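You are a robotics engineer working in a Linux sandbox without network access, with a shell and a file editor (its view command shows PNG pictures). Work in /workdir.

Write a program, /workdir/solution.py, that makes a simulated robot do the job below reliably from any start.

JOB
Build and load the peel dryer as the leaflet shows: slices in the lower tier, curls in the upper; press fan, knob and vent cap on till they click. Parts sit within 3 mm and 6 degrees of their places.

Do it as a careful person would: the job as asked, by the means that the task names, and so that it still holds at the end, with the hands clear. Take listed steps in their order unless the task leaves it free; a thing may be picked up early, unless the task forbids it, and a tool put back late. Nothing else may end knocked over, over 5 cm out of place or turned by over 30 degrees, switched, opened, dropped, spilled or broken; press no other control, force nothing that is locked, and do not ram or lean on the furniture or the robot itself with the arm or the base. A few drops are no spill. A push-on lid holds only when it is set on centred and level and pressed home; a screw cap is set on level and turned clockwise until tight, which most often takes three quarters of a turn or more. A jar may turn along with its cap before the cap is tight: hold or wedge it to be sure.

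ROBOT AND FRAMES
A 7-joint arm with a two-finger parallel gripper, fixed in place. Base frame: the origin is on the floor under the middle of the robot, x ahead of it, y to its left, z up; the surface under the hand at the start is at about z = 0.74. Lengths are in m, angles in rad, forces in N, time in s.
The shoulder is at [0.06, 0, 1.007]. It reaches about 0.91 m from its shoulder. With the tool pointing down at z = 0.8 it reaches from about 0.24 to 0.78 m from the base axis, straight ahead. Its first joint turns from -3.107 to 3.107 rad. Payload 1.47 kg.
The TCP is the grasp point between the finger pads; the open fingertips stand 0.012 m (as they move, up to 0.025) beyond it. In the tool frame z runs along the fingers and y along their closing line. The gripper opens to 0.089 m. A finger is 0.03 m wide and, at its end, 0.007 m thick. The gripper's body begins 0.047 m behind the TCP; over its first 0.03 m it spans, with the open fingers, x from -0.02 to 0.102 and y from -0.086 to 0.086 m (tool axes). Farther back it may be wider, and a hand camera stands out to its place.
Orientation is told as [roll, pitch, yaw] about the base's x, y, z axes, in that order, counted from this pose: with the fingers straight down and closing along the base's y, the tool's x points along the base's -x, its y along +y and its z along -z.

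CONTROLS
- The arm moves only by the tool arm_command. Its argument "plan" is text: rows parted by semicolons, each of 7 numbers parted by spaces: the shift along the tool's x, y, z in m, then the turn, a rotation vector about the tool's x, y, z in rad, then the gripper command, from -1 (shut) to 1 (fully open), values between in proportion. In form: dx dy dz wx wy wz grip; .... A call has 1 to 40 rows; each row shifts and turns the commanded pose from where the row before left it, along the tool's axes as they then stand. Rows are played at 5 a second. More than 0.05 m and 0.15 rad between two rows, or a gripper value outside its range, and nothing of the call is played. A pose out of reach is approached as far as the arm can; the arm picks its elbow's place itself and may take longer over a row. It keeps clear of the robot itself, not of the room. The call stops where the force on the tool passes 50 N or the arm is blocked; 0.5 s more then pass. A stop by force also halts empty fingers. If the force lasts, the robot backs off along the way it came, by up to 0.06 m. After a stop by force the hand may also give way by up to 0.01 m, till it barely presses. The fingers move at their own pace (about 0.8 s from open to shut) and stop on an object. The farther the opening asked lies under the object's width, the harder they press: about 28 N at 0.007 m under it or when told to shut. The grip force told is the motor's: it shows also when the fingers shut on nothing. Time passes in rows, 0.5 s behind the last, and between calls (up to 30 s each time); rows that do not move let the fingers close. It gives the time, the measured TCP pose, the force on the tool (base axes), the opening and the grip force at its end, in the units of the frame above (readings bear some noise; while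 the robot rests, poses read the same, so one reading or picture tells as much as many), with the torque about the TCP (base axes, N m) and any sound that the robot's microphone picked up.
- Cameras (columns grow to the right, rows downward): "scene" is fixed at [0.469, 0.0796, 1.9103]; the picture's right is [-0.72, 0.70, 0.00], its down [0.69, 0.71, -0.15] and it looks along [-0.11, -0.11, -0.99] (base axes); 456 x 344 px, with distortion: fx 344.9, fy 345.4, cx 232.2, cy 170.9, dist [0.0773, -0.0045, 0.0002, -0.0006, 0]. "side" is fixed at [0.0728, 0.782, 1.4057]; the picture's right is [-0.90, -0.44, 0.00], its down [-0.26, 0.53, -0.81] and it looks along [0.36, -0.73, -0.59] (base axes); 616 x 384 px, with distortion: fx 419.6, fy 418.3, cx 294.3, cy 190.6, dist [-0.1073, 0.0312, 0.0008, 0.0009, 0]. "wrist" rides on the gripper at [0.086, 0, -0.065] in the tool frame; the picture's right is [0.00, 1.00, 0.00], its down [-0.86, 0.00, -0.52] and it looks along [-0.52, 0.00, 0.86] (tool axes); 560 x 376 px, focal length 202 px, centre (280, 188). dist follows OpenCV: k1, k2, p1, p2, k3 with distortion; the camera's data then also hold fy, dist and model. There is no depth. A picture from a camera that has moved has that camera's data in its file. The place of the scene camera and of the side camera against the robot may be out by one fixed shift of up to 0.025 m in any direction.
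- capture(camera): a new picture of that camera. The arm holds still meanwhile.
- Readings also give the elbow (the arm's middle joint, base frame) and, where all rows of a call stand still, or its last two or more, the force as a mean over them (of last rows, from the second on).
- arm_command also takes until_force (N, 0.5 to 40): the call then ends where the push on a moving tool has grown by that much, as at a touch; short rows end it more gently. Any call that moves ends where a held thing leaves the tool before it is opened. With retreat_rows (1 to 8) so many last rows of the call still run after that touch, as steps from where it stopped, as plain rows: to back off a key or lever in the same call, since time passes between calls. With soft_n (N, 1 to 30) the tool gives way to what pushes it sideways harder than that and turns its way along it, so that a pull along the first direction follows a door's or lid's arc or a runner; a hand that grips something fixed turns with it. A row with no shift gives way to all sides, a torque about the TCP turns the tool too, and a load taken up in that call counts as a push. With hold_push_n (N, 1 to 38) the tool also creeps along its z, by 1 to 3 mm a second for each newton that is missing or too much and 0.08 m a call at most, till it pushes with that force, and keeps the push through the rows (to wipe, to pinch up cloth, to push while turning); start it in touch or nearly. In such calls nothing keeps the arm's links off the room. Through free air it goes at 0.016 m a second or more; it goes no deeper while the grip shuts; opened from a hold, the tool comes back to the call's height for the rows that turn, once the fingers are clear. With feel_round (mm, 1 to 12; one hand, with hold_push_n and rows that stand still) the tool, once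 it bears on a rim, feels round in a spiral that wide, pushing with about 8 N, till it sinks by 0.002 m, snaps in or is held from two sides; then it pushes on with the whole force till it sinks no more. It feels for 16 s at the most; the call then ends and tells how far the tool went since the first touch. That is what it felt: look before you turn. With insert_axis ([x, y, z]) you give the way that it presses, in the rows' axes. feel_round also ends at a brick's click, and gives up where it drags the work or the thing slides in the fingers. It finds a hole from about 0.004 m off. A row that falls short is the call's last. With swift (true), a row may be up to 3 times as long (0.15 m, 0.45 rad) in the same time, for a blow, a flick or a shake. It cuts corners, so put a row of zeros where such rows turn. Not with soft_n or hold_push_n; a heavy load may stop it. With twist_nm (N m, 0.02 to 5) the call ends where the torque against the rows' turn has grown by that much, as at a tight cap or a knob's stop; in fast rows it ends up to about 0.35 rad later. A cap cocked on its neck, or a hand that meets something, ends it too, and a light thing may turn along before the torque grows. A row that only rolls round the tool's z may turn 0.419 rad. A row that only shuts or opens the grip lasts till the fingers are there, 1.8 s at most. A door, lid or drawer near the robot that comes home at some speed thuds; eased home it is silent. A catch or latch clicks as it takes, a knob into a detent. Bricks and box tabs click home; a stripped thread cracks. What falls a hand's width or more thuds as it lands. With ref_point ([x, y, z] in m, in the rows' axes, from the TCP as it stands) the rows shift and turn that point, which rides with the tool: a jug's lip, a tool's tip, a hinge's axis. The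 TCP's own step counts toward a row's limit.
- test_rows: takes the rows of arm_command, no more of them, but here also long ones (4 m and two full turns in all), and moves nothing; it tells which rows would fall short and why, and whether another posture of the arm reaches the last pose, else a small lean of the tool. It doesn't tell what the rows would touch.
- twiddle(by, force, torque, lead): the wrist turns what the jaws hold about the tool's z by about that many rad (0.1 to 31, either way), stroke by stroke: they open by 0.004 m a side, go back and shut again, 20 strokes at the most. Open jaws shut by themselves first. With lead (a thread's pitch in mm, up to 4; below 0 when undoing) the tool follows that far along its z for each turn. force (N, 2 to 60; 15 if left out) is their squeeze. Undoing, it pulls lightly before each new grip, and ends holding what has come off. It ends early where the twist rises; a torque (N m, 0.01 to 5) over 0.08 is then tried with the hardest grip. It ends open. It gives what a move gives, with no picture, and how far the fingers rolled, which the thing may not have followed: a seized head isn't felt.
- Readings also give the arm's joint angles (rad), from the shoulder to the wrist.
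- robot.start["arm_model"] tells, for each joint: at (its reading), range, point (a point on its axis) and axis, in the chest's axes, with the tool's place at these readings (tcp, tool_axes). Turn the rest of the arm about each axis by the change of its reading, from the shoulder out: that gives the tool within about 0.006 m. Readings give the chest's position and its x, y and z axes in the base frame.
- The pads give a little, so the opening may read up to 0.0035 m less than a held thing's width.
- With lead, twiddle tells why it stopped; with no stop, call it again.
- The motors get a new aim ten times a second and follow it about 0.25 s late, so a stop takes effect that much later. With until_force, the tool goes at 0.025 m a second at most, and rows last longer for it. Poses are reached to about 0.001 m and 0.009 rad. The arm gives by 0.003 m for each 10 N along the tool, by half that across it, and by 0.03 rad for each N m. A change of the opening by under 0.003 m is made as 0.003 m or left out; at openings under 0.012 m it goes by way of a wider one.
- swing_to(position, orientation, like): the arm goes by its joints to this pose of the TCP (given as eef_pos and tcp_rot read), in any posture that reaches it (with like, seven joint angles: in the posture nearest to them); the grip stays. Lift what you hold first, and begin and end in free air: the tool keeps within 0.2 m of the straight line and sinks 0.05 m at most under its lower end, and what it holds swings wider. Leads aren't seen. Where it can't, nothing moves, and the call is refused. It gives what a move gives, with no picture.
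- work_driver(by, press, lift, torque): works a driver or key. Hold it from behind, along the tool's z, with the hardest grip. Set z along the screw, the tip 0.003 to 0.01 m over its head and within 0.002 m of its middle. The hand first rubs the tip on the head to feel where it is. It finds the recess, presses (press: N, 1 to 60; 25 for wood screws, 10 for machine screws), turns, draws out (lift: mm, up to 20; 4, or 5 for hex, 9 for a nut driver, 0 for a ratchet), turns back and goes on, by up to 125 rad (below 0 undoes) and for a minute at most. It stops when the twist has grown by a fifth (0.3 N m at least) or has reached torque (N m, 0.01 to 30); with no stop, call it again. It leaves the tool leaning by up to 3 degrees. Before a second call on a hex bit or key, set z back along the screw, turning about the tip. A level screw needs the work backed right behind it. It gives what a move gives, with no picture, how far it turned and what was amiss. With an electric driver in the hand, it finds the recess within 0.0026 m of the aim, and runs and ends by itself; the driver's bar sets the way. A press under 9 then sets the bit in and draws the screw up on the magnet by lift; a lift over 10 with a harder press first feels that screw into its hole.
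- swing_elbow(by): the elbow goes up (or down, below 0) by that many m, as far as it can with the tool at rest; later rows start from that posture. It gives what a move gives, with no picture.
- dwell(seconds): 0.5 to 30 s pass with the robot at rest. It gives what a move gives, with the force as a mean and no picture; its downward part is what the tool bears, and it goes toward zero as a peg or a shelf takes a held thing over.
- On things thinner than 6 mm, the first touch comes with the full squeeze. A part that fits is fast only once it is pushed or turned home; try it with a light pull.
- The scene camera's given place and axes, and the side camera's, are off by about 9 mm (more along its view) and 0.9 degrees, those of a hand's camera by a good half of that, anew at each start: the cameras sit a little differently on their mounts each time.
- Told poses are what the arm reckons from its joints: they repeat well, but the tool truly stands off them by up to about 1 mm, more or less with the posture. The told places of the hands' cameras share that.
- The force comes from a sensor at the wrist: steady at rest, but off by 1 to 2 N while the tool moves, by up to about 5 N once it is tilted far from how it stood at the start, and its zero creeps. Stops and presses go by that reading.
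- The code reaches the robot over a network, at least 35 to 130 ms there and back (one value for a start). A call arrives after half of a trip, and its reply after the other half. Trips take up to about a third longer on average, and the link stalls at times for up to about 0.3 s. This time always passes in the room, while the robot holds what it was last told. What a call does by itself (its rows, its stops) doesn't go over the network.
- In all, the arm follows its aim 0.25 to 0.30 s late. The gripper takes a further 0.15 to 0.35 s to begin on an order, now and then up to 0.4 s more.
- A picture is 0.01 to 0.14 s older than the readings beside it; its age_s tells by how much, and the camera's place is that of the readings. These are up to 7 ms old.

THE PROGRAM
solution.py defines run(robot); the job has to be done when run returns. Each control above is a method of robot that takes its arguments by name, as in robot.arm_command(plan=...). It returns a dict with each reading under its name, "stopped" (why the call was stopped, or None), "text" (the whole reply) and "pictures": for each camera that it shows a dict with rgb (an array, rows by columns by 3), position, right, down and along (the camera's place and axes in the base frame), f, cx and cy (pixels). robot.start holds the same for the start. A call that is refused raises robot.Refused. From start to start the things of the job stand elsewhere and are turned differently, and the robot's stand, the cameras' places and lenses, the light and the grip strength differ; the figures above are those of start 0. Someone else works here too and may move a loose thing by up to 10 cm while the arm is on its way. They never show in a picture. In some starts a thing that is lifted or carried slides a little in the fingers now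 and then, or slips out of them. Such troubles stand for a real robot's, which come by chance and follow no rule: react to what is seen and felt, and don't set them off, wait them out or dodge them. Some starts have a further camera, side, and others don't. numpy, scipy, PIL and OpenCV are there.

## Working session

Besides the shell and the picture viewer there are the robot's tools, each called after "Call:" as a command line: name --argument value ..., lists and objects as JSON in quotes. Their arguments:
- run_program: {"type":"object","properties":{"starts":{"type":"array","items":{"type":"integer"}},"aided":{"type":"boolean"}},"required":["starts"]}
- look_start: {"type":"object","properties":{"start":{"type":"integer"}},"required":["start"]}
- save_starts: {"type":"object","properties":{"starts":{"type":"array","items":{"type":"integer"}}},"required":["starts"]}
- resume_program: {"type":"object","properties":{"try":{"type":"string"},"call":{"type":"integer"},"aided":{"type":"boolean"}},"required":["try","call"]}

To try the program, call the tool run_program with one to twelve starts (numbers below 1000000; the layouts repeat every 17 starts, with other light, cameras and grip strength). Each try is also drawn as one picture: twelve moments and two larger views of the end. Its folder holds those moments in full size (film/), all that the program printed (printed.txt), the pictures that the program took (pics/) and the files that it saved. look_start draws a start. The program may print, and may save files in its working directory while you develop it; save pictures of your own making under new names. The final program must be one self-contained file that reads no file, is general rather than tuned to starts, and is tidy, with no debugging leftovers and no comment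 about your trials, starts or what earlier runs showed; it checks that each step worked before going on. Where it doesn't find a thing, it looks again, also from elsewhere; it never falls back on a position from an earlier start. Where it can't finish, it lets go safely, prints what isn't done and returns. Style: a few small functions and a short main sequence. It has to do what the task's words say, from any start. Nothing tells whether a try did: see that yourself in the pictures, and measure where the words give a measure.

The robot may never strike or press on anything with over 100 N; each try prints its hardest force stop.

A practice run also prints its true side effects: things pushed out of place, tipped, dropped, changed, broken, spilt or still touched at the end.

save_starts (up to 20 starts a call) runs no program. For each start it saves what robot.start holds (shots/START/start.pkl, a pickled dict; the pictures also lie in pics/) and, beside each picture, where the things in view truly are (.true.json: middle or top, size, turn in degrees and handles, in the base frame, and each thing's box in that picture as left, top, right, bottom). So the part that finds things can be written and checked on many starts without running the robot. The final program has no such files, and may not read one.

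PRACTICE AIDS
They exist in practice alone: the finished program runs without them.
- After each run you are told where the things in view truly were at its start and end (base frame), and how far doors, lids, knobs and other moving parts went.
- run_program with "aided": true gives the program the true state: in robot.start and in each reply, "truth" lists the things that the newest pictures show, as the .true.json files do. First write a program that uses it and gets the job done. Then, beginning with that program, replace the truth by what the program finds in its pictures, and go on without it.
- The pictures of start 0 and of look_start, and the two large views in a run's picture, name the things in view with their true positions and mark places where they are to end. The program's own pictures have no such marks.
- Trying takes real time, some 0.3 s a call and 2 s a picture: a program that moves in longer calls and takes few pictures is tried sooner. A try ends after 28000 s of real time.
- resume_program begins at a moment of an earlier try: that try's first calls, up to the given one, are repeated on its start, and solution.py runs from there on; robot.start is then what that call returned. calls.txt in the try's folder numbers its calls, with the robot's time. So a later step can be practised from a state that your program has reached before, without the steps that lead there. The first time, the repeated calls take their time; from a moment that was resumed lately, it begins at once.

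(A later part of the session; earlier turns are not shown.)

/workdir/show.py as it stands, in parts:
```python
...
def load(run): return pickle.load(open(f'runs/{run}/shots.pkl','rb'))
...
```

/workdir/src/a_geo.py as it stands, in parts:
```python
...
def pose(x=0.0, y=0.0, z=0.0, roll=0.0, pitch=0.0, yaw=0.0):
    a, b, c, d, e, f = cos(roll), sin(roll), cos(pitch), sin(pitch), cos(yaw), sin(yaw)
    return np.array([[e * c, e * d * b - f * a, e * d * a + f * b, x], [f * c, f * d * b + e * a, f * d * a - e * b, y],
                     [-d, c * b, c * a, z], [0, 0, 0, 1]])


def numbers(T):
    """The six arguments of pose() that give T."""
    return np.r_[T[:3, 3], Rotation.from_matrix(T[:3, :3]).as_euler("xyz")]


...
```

```bash
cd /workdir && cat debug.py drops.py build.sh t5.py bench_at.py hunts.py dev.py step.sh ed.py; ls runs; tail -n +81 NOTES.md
```

```text
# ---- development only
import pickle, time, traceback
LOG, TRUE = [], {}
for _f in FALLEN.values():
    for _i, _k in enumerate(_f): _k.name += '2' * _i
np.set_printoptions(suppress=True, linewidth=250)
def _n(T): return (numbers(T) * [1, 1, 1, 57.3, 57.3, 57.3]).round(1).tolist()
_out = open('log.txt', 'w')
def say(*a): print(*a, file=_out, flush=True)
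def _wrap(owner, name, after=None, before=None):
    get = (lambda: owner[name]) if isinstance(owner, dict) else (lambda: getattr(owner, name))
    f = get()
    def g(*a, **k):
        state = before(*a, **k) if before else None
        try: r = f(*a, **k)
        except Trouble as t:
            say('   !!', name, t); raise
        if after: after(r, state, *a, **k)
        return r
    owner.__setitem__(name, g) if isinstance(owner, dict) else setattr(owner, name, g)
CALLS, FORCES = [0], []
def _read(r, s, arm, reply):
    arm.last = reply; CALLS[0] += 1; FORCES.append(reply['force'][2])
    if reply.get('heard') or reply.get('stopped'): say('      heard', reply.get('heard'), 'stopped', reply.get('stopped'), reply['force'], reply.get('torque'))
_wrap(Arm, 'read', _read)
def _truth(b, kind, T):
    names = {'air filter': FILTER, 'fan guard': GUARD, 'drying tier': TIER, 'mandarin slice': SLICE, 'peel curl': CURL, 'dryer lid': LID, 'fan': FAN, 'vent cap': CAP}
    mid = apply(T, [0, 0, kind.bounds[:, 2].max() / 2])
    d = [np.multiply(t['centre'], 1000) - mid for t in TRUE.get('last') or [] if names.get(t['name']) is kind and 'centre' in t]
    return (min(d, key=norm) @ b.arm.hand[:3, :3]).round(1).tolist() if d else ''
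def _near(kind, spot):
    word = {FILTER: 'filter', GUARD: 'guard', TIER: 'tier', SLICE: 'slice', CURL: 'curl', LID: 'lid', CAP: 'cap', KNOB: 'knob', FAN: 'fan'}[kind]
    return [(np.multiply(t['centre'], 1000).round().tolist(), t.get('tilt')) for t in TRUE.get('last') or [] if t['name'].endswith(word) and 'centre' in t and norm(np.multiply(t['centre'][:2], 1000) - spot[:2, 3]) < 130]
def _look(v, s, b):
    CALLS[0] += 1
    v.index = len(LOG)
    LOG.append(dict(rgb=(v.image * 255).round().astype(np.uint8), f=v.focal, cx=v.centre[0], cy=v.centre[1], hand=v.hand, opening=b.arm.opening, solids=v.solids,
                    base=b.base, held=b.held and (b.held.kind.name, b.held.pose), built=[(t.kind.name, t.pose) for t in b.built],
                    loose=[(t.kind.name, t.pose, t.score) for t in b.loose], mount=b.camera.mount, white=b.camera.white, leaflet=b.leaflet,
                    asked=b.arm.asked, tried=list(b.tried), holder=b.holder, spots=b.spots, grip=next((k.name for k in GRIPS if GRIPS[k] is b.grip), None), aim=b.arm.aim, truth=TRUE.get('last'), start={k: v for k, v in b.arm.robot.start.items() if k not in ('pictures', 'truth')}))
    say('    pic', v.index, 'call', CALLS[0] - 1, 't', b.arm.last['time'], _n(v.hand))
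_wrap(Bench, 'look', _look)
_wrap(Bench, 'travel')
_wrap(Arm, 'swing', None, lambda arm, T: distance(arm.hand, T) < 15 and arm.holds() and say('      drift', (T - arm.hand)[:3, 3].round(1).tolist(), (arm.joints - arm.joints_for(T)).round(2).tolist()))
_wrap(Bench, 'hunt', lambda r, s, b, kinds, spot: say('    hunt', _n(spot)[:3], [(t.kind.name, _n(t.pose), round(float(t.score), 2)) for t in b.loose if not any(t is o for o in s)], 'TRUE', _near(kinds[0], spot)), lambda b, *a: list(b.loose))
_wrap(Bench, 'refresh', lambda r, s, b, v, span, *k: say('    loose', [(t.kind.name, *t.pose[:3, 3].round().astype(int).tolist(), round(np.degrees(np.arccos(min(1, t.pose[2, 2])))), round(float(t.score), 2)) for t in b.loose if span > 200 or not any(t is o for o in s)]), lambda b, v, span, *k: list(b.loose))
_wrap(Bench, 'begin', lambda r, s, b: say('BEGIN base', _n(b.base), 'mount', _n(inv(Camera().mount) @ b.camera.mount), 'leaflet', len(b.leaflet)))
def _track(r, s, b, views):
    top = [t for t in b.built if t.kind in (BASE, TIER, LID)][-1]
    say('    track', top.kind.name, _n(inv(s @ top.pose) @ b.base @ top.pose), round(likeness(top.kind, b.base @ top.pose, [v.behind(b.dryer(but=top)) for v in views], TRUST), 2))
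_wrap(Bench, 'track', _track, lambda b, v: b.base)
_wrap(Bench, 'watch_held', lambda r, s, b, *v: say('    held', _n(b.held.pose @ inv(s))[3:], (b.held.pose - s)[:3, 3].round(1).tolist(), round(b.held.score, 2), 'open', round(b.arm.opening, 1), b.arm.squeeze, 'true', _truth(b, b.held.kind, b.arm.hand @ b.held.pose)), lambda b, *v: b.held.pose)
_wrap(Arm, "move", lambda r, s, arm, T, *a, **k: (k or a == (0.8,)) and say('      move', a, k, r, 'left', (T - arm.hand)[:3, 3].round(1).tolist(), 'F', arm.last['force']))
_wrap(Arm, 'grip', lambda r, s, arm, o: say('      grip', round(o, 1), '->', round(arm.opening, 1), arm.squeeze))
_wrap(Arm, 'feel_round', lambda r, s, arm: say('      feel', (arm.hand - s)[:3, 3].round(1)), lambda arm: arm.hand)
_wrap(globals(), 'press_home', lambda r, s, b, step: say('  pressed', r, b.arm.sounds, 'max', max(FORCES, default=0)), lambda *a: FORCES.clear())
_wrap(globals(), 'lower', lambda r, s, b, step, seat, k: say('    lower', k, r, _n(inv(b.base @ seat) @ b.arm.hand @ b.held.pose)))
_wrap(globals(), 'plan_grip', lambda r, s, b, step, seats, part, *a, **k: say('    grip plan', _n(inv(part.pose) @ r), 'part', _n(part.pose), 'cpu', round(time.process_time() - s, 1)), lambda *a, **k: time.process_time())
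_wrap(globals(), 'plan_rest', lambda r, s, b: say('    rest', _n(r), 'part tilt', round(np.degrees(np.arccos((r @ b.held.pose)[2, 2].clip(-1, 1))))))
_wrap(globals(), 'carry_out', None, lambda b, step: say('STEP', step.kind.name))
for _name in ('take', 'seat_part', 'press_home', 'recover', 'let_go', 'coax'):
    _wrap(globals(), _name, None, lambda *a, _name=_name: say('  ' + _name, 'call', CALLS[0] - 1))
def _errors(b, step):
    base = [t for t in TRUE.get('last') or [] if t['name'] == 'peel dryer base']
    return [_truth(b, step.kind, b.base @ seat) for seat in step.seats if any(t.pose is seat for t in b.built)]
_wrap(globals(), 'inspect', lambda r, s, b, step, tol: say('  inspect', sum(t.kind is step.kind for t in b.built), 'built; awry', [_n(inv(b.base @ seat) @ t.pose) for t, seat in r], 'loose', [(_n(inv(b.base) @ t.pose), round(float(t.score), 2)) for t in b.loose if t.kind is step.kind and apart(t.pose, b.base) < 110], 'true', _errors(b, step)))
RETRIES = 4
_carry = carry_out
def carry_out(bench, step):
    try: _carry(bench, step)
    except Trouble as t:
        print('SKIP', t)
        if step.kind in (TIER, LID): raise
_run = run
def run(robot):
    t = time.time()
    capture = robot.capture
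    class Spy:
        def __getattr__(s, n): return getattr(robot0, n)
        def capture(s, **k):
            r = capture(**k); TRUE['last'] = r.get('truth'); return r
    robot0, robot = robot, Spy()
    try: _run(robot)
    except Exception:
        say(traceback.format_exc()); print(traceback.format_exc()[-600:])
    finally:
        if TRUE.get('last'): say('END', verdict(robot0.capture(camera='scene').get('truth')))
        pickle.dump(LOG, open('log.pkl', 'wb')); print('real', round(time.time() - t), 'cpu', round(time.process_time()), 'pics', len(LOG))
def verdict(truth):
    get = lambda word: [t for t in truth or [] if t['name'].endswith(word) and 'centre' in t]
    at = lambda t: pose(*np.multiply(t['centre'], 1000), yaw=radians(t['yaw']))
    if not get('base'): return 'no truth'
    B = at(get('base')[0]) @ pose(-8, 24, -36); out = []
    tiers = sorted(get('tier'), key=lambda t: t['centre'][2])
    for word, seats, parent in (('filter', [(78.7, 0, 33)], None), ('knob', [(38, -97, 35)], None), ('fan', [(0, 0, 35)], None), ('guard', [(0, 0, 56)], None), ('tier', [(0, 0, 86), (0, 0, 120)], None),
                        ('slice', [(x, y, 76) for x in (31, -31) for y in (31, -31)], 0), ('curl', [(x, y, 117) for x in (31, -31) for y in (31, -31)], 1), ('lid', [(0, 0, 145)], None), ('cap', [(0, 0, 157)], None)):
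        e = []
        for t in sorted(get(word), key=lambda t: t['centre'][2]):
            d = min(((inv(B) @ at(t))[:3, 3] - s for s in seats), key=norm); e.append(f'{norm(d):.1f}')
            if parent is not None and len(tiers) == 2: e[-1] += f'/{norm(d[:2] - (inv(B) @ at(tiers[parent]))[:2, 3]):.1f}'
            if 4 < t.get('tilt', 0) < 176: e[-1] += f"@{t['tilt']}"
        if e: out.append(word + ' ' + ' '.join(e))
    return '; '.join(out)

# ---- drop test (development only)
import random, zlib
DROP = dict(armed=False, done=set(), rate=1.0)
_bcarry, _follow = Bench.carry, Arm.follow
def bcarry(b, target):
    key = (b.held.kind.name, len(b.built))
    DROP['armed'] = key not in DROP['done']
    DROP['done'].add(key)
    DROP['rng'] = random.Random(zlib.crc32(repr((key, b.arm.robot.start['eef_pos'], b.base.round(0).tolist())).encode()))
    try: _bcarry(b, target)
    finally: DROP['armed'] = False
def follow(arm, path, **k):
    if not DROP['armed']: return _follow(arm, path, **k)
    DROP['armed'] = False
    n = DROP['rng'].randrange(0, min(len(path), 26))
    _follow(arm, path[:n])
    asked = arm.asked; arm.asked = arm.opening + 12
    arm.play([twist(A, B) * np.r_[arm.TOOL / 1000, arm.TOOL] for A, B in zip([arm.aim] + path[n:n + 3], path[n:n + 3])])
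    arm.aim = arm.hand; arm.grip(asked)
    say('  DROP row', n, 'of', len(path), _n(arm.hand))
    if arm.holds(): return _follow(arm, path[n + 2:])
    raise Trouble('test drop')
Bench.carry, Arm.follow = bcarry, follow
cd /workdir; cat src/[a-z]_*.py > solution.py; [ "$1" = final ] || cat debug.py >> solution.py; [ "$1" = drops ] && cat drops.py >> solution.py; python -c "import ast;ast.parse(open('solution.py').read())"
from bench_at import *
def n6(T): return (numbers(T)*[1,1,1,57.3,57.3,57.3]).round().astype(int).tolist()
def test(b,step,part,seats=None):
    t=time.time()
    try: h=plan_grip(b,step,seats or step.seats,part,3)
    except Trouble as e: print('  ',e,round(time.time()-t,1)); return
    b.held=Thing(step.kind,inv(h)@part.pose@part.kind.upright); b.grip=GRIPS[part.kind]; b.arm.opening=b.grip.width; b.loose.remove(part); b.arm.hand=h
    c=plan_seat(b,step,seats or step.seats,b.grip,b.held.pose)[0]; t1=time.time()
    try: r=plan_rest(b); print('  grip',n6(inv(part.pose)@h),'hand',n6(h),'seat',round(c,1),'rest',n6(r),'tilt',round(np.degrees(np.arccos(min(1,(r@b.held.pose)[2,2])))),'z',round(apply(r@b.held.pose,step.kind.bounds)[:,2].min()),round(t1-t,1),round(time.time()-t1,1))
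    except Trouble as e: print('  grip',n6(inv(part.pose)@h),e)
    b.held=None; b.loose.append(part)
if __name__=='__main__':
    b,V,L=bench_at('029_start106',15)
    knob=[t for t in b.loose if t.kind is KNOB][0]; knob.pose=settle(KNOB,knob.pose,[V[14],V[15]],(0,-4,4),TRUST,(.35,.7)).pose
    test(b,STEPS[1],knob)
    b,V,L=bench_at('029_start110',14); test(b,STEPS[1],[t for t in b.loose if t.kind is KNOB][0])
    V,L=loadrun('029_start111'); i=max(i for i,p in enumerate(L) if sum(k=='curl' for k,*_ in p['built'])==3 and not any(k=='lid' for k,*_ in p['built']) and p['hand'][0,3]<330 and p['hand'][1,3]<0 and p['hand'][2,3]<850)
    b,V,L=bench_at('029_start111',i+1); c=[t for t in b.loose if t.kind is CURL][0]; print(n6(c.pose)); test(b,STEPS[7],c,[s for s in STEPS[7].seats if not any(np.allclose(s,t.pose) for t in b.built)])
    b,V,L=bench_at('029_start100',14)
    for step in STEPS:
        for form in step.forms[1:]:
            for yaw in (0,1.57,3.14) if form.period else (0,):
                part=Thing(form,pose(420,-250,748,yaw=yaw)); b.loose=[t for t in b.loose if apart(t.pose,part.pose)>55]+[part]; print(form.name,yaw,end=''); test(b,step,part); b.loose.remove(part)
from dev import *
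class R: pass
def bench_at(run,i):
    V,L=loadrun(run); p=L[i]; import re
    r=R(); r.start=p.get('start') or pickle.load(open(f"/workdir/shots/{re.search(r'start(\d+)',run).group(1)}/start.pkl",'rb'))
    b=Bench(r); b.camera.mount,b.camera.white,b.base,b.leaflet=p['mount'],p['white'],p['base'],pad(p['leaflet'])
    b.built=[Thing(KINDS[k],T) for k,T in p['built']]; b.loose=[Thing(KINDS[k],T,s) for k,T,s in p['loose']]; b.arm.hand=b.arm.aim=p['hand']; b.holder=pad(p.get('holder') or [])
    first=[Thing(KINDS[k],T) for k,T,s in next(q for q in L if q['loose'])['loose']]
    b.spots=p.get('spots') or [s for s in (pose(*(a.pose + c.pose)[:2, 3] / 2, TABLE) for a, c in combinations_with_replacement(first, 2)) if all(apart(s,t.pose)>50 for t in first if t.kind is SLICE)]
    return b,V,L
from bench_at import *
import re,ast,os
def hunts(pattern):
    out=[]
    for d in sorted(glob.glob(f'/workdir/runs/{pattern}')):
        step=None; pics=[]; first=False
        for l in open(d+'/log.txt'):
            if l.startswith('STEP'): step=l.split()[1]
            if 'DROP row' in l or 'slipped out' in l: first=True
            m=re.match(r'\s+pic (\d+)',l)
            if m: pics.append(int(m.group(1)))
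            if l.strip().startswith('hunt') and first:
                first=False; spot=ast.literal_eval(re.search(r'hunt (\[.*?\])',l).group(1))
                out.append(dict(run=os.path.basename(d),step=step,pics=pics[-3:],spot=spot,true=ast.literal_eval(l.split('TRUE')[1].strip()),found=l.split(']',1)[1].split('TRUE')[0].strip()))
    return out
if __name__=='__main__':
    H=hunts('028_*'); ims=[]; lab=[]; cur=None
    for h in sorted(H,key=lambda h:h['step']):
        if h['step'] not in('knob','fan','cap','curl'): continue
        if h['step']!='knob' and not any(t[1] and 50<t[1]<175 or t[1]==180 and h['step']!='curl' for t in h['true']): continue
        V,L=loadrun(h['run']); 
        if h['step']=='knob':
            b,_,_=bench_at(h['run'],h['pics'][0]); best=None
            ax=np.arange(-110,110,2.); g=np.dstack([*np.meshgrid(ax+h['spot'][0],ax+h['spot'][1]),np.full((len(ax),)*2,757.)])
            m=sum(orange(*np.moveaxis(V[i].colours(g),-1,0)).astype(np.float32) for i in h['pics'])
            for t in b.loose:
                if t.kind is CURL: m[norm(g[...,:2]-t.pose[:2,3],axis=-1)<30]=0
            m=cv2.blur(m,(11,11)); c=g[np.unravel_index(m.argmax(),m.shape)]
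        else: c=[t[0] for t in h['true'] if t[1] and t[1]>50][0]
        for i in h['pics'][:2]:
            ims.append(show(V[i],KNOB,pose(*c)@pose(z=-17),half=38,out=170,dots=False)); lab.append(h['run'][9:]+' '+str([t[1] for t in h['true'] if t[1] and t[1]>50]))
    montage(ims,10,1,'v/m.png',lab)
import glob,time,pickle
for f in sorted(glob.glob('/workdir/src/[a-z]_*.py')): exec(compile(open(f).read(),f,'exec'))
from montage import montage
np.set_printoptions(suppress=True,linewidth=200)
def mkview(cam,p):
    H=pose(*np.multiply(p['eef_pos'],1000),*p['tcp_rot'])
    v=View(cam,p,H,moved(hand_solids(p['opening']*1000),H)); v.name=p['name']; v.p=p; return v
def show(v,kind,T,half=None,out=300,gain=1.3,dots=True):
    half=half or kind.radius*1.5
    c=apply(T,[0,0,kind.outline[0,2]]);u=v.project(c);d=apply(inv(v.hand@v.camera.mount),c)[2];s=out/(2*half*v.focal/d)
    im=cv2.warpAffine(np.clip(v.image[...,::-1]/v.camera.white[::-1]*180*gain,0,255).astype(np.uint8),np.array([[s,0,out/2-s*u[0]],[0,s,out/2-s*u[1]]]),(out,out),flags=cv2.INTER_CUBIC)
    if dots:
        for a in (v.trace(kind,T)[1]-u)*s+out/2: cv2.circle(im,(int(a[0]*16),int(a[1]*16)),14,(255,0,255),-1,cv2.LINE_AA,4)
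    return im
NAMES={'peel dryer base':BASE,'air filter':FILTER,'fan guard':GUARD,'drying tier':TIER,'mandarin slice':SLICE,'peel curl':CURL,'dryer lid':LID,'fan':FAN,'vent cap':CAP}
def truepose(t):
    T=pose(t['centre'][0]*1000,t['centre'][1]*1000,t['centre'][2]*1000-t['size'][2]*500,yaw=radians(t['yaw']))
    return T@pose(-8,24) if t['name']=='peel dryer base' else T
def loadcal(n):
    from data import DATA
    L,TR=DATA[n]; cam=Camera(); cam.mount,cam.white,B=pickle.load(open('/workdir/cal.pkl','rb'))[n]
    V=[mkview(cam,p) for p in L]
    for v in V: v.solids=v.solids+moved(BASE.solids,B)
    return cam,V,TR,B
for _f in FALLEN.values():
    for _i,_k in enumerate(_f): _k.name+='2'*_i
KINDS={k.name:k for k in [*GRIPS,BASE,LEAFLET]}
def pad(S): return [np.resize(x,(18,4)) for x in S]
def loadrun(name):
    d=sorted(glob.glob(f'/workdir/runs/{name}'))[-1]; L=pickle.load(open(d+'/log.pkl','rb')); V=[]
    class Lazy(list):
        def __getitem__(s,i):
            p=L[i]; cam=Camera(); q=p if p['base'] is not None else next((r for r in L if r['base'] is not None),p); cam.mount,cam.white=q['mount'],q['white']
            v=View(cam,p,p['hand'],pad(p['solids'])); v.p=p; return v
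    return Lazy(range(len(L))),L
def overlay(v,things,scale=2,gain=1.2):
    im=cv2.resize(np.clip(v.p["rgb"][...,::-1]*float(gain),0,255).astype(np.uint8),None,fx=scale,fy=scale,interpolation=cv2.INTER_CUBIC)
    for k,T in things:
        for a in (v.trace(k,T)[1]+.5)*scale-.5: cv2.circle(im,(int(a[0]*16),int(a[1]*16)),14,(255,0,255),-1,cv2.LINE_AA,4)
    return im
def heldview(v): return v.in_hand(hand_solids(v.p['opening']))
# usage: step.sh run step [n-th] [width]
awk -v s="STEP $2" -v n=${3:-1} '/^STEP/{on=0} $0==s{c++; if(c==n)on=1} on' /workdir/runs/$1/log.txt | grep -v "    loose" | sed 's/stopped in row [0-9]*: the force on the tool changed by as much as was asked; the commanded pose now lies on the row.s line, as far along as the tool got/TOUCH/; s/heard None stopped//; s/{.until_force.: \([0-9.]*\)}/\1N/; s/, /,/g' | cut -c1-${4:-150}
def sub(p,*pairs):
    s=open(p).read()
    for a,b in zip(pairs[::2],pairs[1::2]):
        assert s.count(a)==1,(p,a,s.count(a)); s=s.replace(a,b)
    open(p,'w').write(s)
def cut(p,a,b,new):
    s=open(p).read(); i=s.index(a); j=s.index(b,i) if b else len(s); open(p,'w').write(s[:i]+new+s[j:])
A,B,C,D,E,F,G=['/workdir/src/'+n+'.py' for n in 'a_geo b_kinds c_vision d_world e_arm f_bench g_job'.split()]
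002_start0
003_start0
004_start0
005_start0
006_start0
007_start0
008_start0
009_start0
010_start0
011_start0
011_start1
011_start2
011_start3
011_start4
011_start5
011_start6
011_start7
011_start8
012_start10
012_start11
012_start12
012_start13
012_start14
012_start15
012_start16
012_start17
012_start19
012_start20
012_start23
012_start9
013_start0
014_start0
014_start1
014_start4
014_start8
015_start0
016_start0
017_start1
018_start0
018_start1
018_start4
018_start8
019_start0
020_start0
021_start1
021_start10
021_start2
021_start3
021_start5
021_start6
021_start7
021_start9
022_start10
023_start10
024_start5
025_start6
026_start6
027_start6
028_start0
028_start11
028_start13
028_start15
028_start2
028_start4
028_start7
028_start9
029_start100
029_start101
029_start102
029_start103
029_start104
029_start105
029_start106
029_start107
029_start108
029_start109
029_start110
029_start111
```

```bash
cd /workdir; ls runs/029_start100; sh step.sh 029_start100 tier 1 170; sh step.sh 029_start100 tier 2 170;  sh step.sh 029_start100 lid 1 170
```

```text
calls.txt
film
film.png
log.pkl
log.txt
pics
printed.txt
solution.py
STEP tier
  take call 201
    grip plan [-0.0,-0.0,42.5,-0.0,0.0,180.0] part [542.8,116.2,748.6,-0.0,0.0,-0.1] cpu 0.1
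    pic 30 call 204 t 380.8 [493.2,115.2,991.0,-0.3,-0.1,179.8]
      grip 32 -> 32.0 0.0
    grip plan [-0.0,-0.0,42.5,-0.0,0.0,180.0] part [542.8,116.2,748.6,-0.0,0.0,-0.1] cpu 0.0
    pic 31 call 208 t 388.0 [542.4,117.3,836.3,-0.1,0.1,179.9]
    grip plan [0.0,0.0,42.5,0.0,0.0,180.0] part [542.6,115.8,748.4,-0.0,0.0,-0.2] cpu 0.0
      move (2.5,) 5N True left [-0.2,-0.0,-0.5] F [-0.4,-0.1,-0.2]
      grip 8 -> 15.8 20.6
  seat_part call 212
      drift [-0.2,-0.2,0.2] [0.19,0.0,-0.2,-0.0,-0.0,0.0,-0.0]
    pic 32 call 216 t 406.2 [508.0,-81.8,929.9,-0.1,0.0,179.4]
    held [-0.1,-0.2,-0.0] [-0.2,0.3,0.0] 0.65 open 15.8 20.3 true [0.0,-0.2,-1.0]
    track base [-0.1,-0.1,0.1,-0.0,-0.0,0.1] 0.78
      move (5,) 4N True left [-0.3,-0.3,-0.3] F [-0.2,0.0,-1.1]
    pic 33 call 219 t 411.0 [537.2,-81.8,869.5,0.0,0.3,179.3]
    held [0.0,-0.0,-0.0] [0.0,-0.0,-0.0] 0.67 open 15.8 21.0 true [-0.7,-0.2,-0.6]
    track base [-0.0,-0.1,0.2,0.0,-0.0,-0.0] 0.82
      move (1,) 12N True left [-0.1,0.6,-0.5] F [-0.2,0.2,-1.0]
      move (1,) 12N True left [-0.6,-0.3,-0.2] F [-0.2,0.3,-1.1]
      move (1,) 12N True left [0.7,-0.2,-0.0] F [-1.4,0.6,-1.3]
      move (1,) 12N True left [-0.1,-0.1,-0.3] F [-1.9,0.3,-0.7]
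      move (1,) 12N True left [-0.5,-0.2,-0.6] F [-0.3,0.2,-0.9]
    pic 34 call 226 t 423.1 [537.3,-81.9,851.7,-0.2,0.4,179.3]
    held [-0.1,-0.3,-0.2] [0.1,0.0,-0.0] 0.7 open 15.8 20.8 true [-0.5,-0.3,-0.7]
       TOUCH [-0.1,-0.3,0.3] [0.08,0.02,-0.02]
      move (0.6,) 3N False left [-0.8,0.0,-3.6] F [-0.1,-0.3,0.3]
    pic 35 call 229 t 426.6 [537.8,-81.9,849.1,-0.1,0.4,179.3]
    held [0.1,0.0,-0.1] [0.1,0.0,0.0] 0.7 open 15.8 20.5 true [-0.1,-0.3,-0.1]
    lower 0 True [0.7,0.1,-0.4,0.1,0.1,-0.2]
  let_go call 229
      grip 25 -> 25.2 0.0
    pic 36 call 235 t 435.0 [487.8,-73.7,956.2,-0.1,11.5,170.3]
    pic 37 call 238 t 437.6 [571.7,-87.9,926.1,-0.1,11.5,170.3]
  inspect 1 built; awry [] loose [] true [[-0.7,-0.5,-0.7]]
STEP tier
  take call 360
    grip plan [-0.0,-0.0,42.5,-0.0,0.0,180.0] part [395.4,339.3,748.9,-0.0,0.0,27.0] cpu 0.1
    pic 62 call 363 t 667.1 [351.0,316.3,991.5,0.1,0.2,-153.0]
      grip 32 -> 32.0 0.1
    grip plan [-0.0,-0.0,42.5,-0.0,0.0,180.0] part [395.4,339.3,748.9,-0.0,0.0,27.0] cpu 0.0
    pic 63 call 367 t 673.0 [395.1,339.3,836.4,0.1,0.2,-153.0]
    grip plan [0.0,0.0,42.5,0.0,0.0,180.0] part [395.4,338.9,748.1,-0.0,-0.0,27.0] cpu 0.0
      move (2.5,) 5N True left [0.3,0.2,-0.4] F [-0.3,-0.3,-0.3]
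      grip 8 -> 15.8 18.3
  seat_part call 371
      drift [0.0,-0.5,0.1] [0.41,-0.01,-0.4,0.0,-0.02,-0.0,0.02]
    pic 64 call 376 t 693.6 [507.6,-81.5,963.0,0.0,0.3,179.2]
    held [0.1,0.2,0.2] [0.2,0.5,0.1] 0.6 open 15.8 18.8 true [-0.3,-0.0,-0.2]
    track tier [-0.1,-0.6,0.1,-0.0,-0.0,0.1] 0.74
      move (5,) 4N True left [0.1,0.7,0.5] F [-0.2,0.0,-1.1]
    pic 65 call 379 t 698.4 [537.4,-82.0,902.9,0.0,0.3,179.2]
    held [0.1,-0.2,-0.1] [-0.1,-0.1,0.1] 0.68 open 15.8 18.7 true [-0.4,-0.4,-0.2]
    track tier [0.0,0.4,-0.3,-0.0,0.0,-0.1] 0.79
      move (1,) 12N True left [0.1,0.2,0.6] F [0.0,0.3,-1.2]
      move (1,) 12N True left [-0.5,0.3,0.1] F [0.2,0.0,-1.1]
      move (1,) 12N True left [0.2,0.0,0.4] F [-0.9,0.9,-1.0]
      move (1,) 12N True left [-0.2,0.5,-0.4] F [-0.3,0.0,-1.2]
      move (1,) 12N True left [0.4,0.6,0.5] F [-0.1,0.2,-1.0]
    pic 66 call 386 t 710.1 [537.3,-82.2,884.1,-0.1,0.0,179.0]
    held [-0.1,-0.1,-0.0] [0.0,-0.0,0.1] 0.66 open 15.8 18.5 true [-0.6,-0.6,-0.4]
       TOUCH [0.1,0.0,0.1] [-0.06,-0.04,-0.02]
      move (0.6,) 3N False left [-0.0,0.5,-4.3] F [0.1,0.0,0.1]
    pic 67 call 389 t 713.5 [537.7,-82.1,882.8,-0.1,0.1,179.0]
    held [0.0,0.3,0.1] [0.1,0.1,0.0] 0.67 open 15.8 18.6 true [-0.4,0.4,-0.1]
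    lower 0 True [-0.2,-0.5,0.3,0.1,-0.0,0.0]
  let_go call 389
      grip 25 -> 25.2 0.0
    pic 68 call 395 t 720.8 [488.2,-74.3,989.6,-0.2,11.6,170.2]
    pic 69 call 398 t 723.4 [572.3,-88.3,959.8,-0.2,11.6,170.2]
  inspect 2 built; awry [] loose [] true [[-0.3,0.9,0.1]]
STEP lid
  take call 524
    grip plan [0.0,0.0,36.6,-0.0,-0.0,-120.0] part [602.0,293.6,749.1,0.0,-0.0,-18.8] cpu 0.1
    pic 95 call 527 t 964.5 [564.0,260.8,985.6,0.1,0.1,-138.8]
      grip 48 -> 47.9 0.0
    grip plan [0.0,0.0,36.6,-0.0,-0.0,-120.0] part [602.0,293.6,749.1,0.0,-0.0,-18.8] cpu 0.1
    pic 96 call 531 t 969.0 [601.9,293.3,830.8,0.0,0.1,-138.8]
    grip plan [0.0,0.0,36.6,0.0,0.0,-120.0] part [602.2,293.5,748.2,-0.0,-0.0,-18.9] cpu 0.0
      move (2.5,) 5N True left [-0.2,-0.2,-0.3] F [0.0,0.4,-0.3]
      grip 24 -> 32.0 27.6
  seat_part call 535
      drift [-0.2,0.6,0.1] [0.33,-0.0,-0.33,0.0,-0.02,-0.0,0.01]
    pic 97 call 539 t 989.9 [512.3,-67.2,990.8,0.0,0.2,149.2]
    held [-0.2,0.1,0.0] [-0.4,0.0,0.0] 0.68 open 32.0 27.9 true [0.0,0.7,-0.1]
    track tier [-0.3,-0.1,-0.2,-0.0,0.0,-0.3] 0.51
      move (5,) 4N True left [-0.3,0.3,0.2] F [-0.5,0.2,-1.4]
    pic 98 call 542 t 995.0 [537.8,-81.5,930.7,0.0,0.2,148.7]
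    held [0.0,-0.3,0.1] [0.2,-0.0,0.0] 0.72 open 32.0 27.5 true [-0.4,0.2,0.0]
    track tier [0.2,0.1,-0.0,-0.1,0.0,0.3] 0.57
      move (1,) 12N True left [0.7,0.3,-0.2] F [-0.1,0.3,-1.4]
      move (1,) 12N True left [0.1,0.1,0.1] F [-0.1,0.4,-1.3]
      move (1,) 12N True left [-0.6,0.4,0.0] F [0.0,0.5,-1.5]
      move (1,) 12N True left [-0.1,0.8,-0.4] F [-0.1,0.2,-1.5]
      move (1,) 12N True left [-0.5,0.2,-0.4] F [-0.3,-0.1,-1.3]
    pic 99 call 549 t 1008.0 [538.3,-82.0,912.8,0.4,0.4,148.9]
    held [-0.1,0.1,-0.1] [0.2,0.2,-0.0] 0.77 open 32.0 27.8 true [-0.4,0.5,-0.1]
       TOUCH [0.3,0.4,-0.3] [-0.07,-0.04,0.03]
      move (0.6,) 3N False left [-0.6,0.3,-4.4] F [0.3,0.4,-0.3]
    pic 100 call 552 t 1011.4 [538.7,-82.0,911.1,0.1,0.3,149.0]
    held [-0.0,-0.2,-0.0] [0.1,0.0,-0.0] 0.77 open 32.0 27.4 true [-0.4,-0.6,-0.4]
    lower 0 True [0.2,0.6,0.4,0.0,0.3,-0.1]
  let_go call 552
      grip 41 -> 41.0 0.1
    pic 101 call 558 t 1018.8 [488.5,-73.3,1023.9,0.1,11.4,170.5]
    pic 102 call 561 t 1021.2 [572.1,-87.8,993.7,0.1,11.4,170.5]
  inspect 1 built; awry [] loose [] true [[-0.3,-0.1,-0.0]]
```

```bash
cd /workdir && cat > t6.py <<'E'
from bench_at import *
import sys
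at = lambda t: pose(*np.multiply(t['centre'], 1000), yaw=radians(t['yaw']))
for d in sorted(glob.glob('runs/'+sys.argv[1])):
    L=pickle.load(open(d+'/log.pkl','rb'))
    last={}
    tr=None
    for p in L:
        t=p['truth']
        if t and any(x['name'].endswith('base') and 'centre' in x for x in t) and any(k=='lid' for k,_ in p['built']): tr=t; q=p
    if not tr: print(d,'-'); continue
    get = lambda word: [t for t in tr if t['name'].endswith(word) and 'centre' in t]
    B=at(get('base')[0])@pose(-8,24,-36)
    # in world-aligned hand axes (x toward robot = hand x for yaw 180)
    out=[]
    for t in sorted(get('tier')+get('lid'),key=lambda t:t['centre'][2]):
        out.append((at(t)-B)[:2,3].round(1).tolist())
    holds=[round(np.degrees(numbers(p['hand'])[5])) for i,p in enumerate(L[:-1]) if p['held'] and p['held'][0] in('tier','lid') and not L[i+1]['held']]
    print(d[5:],'world offs',out,'hand yaw',holds,'base yaw',round(np.degrees(numbers(B)[5])), 'tracked-true',(q['base']-B)[:2,3].round(1))
E
python t6.py '029_*'; python t6.py '021_*'; python -c "
import pickle;L=pickle.load(open('/workdir/runs/029_start100/log.pkl','rb'));print(L[-1]['truth'][:3])"
```

```text
029_start100 world offs [[0.9, 0.4], [0.9, 0.4], [0.9, 1.4]] hand yaw [179, 179, 149] base yaw -91 tracked-true [0.6 1.1]
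029_start101 world offs [[0.3, -0.4], [1.3, -0.4], [0.3, 0.6]] hand yaw [174, 159, -171] base yaw -96 tracked-true [0.9 0.3]
029_start102 world offs [[1.3, -0.8], [2.3, -1.8], [2.3, -1.8]] hand yaw [-164, 166, -164] base yaw -88 tracked-true [ 1.8 -2.1]
runs/029_start103 -
029_start104 world offs [[0.7, -1.2], [-0.3, -2.2], [-0.3, -1.2]] hand yaw [-168, -168, -151] base yaw -92 tracked-true [-1.4 -1.2]
029_start105 world offs [[0.1, -0.4], [1.1, -0.4], [0.1, -0.4]] hand yaw [-164, 167, -164] base yaw -89 tracked-true [-0.2 -0.4]
029_start106 world offs [[2.0, -0.9], [3.0, -0.9], [1.0, 0.1]] hand yaw [-127, -156, -127] base yaw 128 tracked-true [1.5 0.3]
029_start107 world offs [[1.1, -0.8], [1.1, -0.8], [0.1, -0.8]] hand yaw [-119, -119, -134] base yaw -44 tracked-true [ 0.4 -0.8]
029_start108 world offs [[1.0, -1.0], [2.0, -1.0], [3.0, -1.0]] hand yaw [180, 150, 165] base yaw -90 tracked-true [ 1.3 -0.6]
029_start109 world offs [[-0.3, -1.5], [0.7, -2.5], [1.7, -1.5]] hand yaw [-115, -175, -131, -160] base yaw -40 tracked-true [ 0.8 -2.4]
029_start110 world offs [[0.4, -0.1], [1.4, -0.1], [1.4, -0.1]] hand yaw [-127, -156, -156] base yaw -36 tracked-true [ 0.7 -1.1]
029_start111 world offs [[0.0, -1.0], [-1.0, -2.0], [0.0, -1.0]] hand yaw [180, -165, 180] base yaw -90 tracked-true [-0.6 -0.7]
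021_start1 world offs [[1.7, 0.4], [1.7, 1.4], [1.7, 1.4]] hand yaw [-122, -120, -119] base yaw -45 tracked-true [0.8 1.8]
021_start10 world offs [[0.1, -1.4], [0.1, -0.4], [0.1, -0.4]] hand yaw [136, 136, -179, -164, -164] base yaw -89 tracked-true [-1.1  0.3]
021_start2 world offs [[0.7, -1.2], [0.7, -2.2], [-0.3, -1.2]] hand yaw [-168, -168, -153] base yaw -92 tracked-true [-0.4 -1.8]
021_start3 world offs [[-0.9, 0.6], [0.1, 0.6], [0.1, 1.6]] hand yaw [-164, 167, -163] base yaw -89 tracked-true [0.  1.2]
021_start5 world offs [[0.5, 1.0], [1.5, 1.0], [0.5, 1.0]] hand yaw [-118, -103, -133] base yaw -43 tracked-true [0.5 0.4]
021_start6 world offs [[-1.0, -1.0], [-1.0, -1.0], [-2.0, 0.0]] hand yaw [180, 151, 150] base yaw -90 tracked-true [-2.3 -0.3]
021_start7 world offs [[0.7, -0.5], [0.7, -2.5], [0.7, -0.5]] hand yaw [-115, -115, -159] base yaw -40 tracked-true [ 0.4 -1.3]
021_start9 world offs [[1.0, -1.0], [1.0, -1.0], [0.0, -1.0]] hand yaw [-165, -165, 180] base yaw -90 tracked-true [-0.2 -0.5]
[{'name': 'peel dryer base', 'centre': [0.513, -0.091, 0.776], 'size': [0.156, 0.188, 0.072], 'yaw': -91.0, 'tilt': 0, 'foot_top_z': [0.74, 0.812]}, {'name': 'air filter', 'centre': [0.536, -0.161, 0.773], 'size': [0.008, 0.05, 0.054], 'yaw': -91.0, 'tilt': 0, 'foot_top_z': [0.746, 0.8]}, {'name': 'fan guard', 'centre': [0.536, -0.083, 0.796], 'size': [0.126, 0.126, 0.016], 'yaw': 89.0, 'tilt': 0, 'foot_top_z': [0.788, 0.804]}]
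```

```bash
cd /workdir && cat > t7.py <<'E'
from bench_at import *
import sys
for d in sorted(glob.glob('runs/'+sys.argv[1])):
    L=pickle.load(open(d+'/log.pkl','rb')); prev=None; out=[]
    for p in L:
        t=[x for x in p['truth'] or [] if x['name'].endswith('base') and 'centre' in x]
        if not t: continue
        c=(round(t[0]['centre'][0]*1000),round(t[0]['centre'][1]*1000),t[0]['yaw'])
        if prev and c!=prev: out.append((p['held'][0] if p['held'] else 'after '+p['built'][-1][0],c[0]-prev[0],c[1]-prev[1],c[2]-prev[2]))
        prev=c
    print(d[5:],out)
E
python t7.py '029_*'
```

```text
029_start100 []
029_start101 [('after fan', -1, -1, -1.0)]
029_start102 []
029_start103 []
029_start104 []
029_start105 []
029_start106 []
029_start107 []
029_start108 []
029_start109 []
029_start110 []
029_start111 []
```

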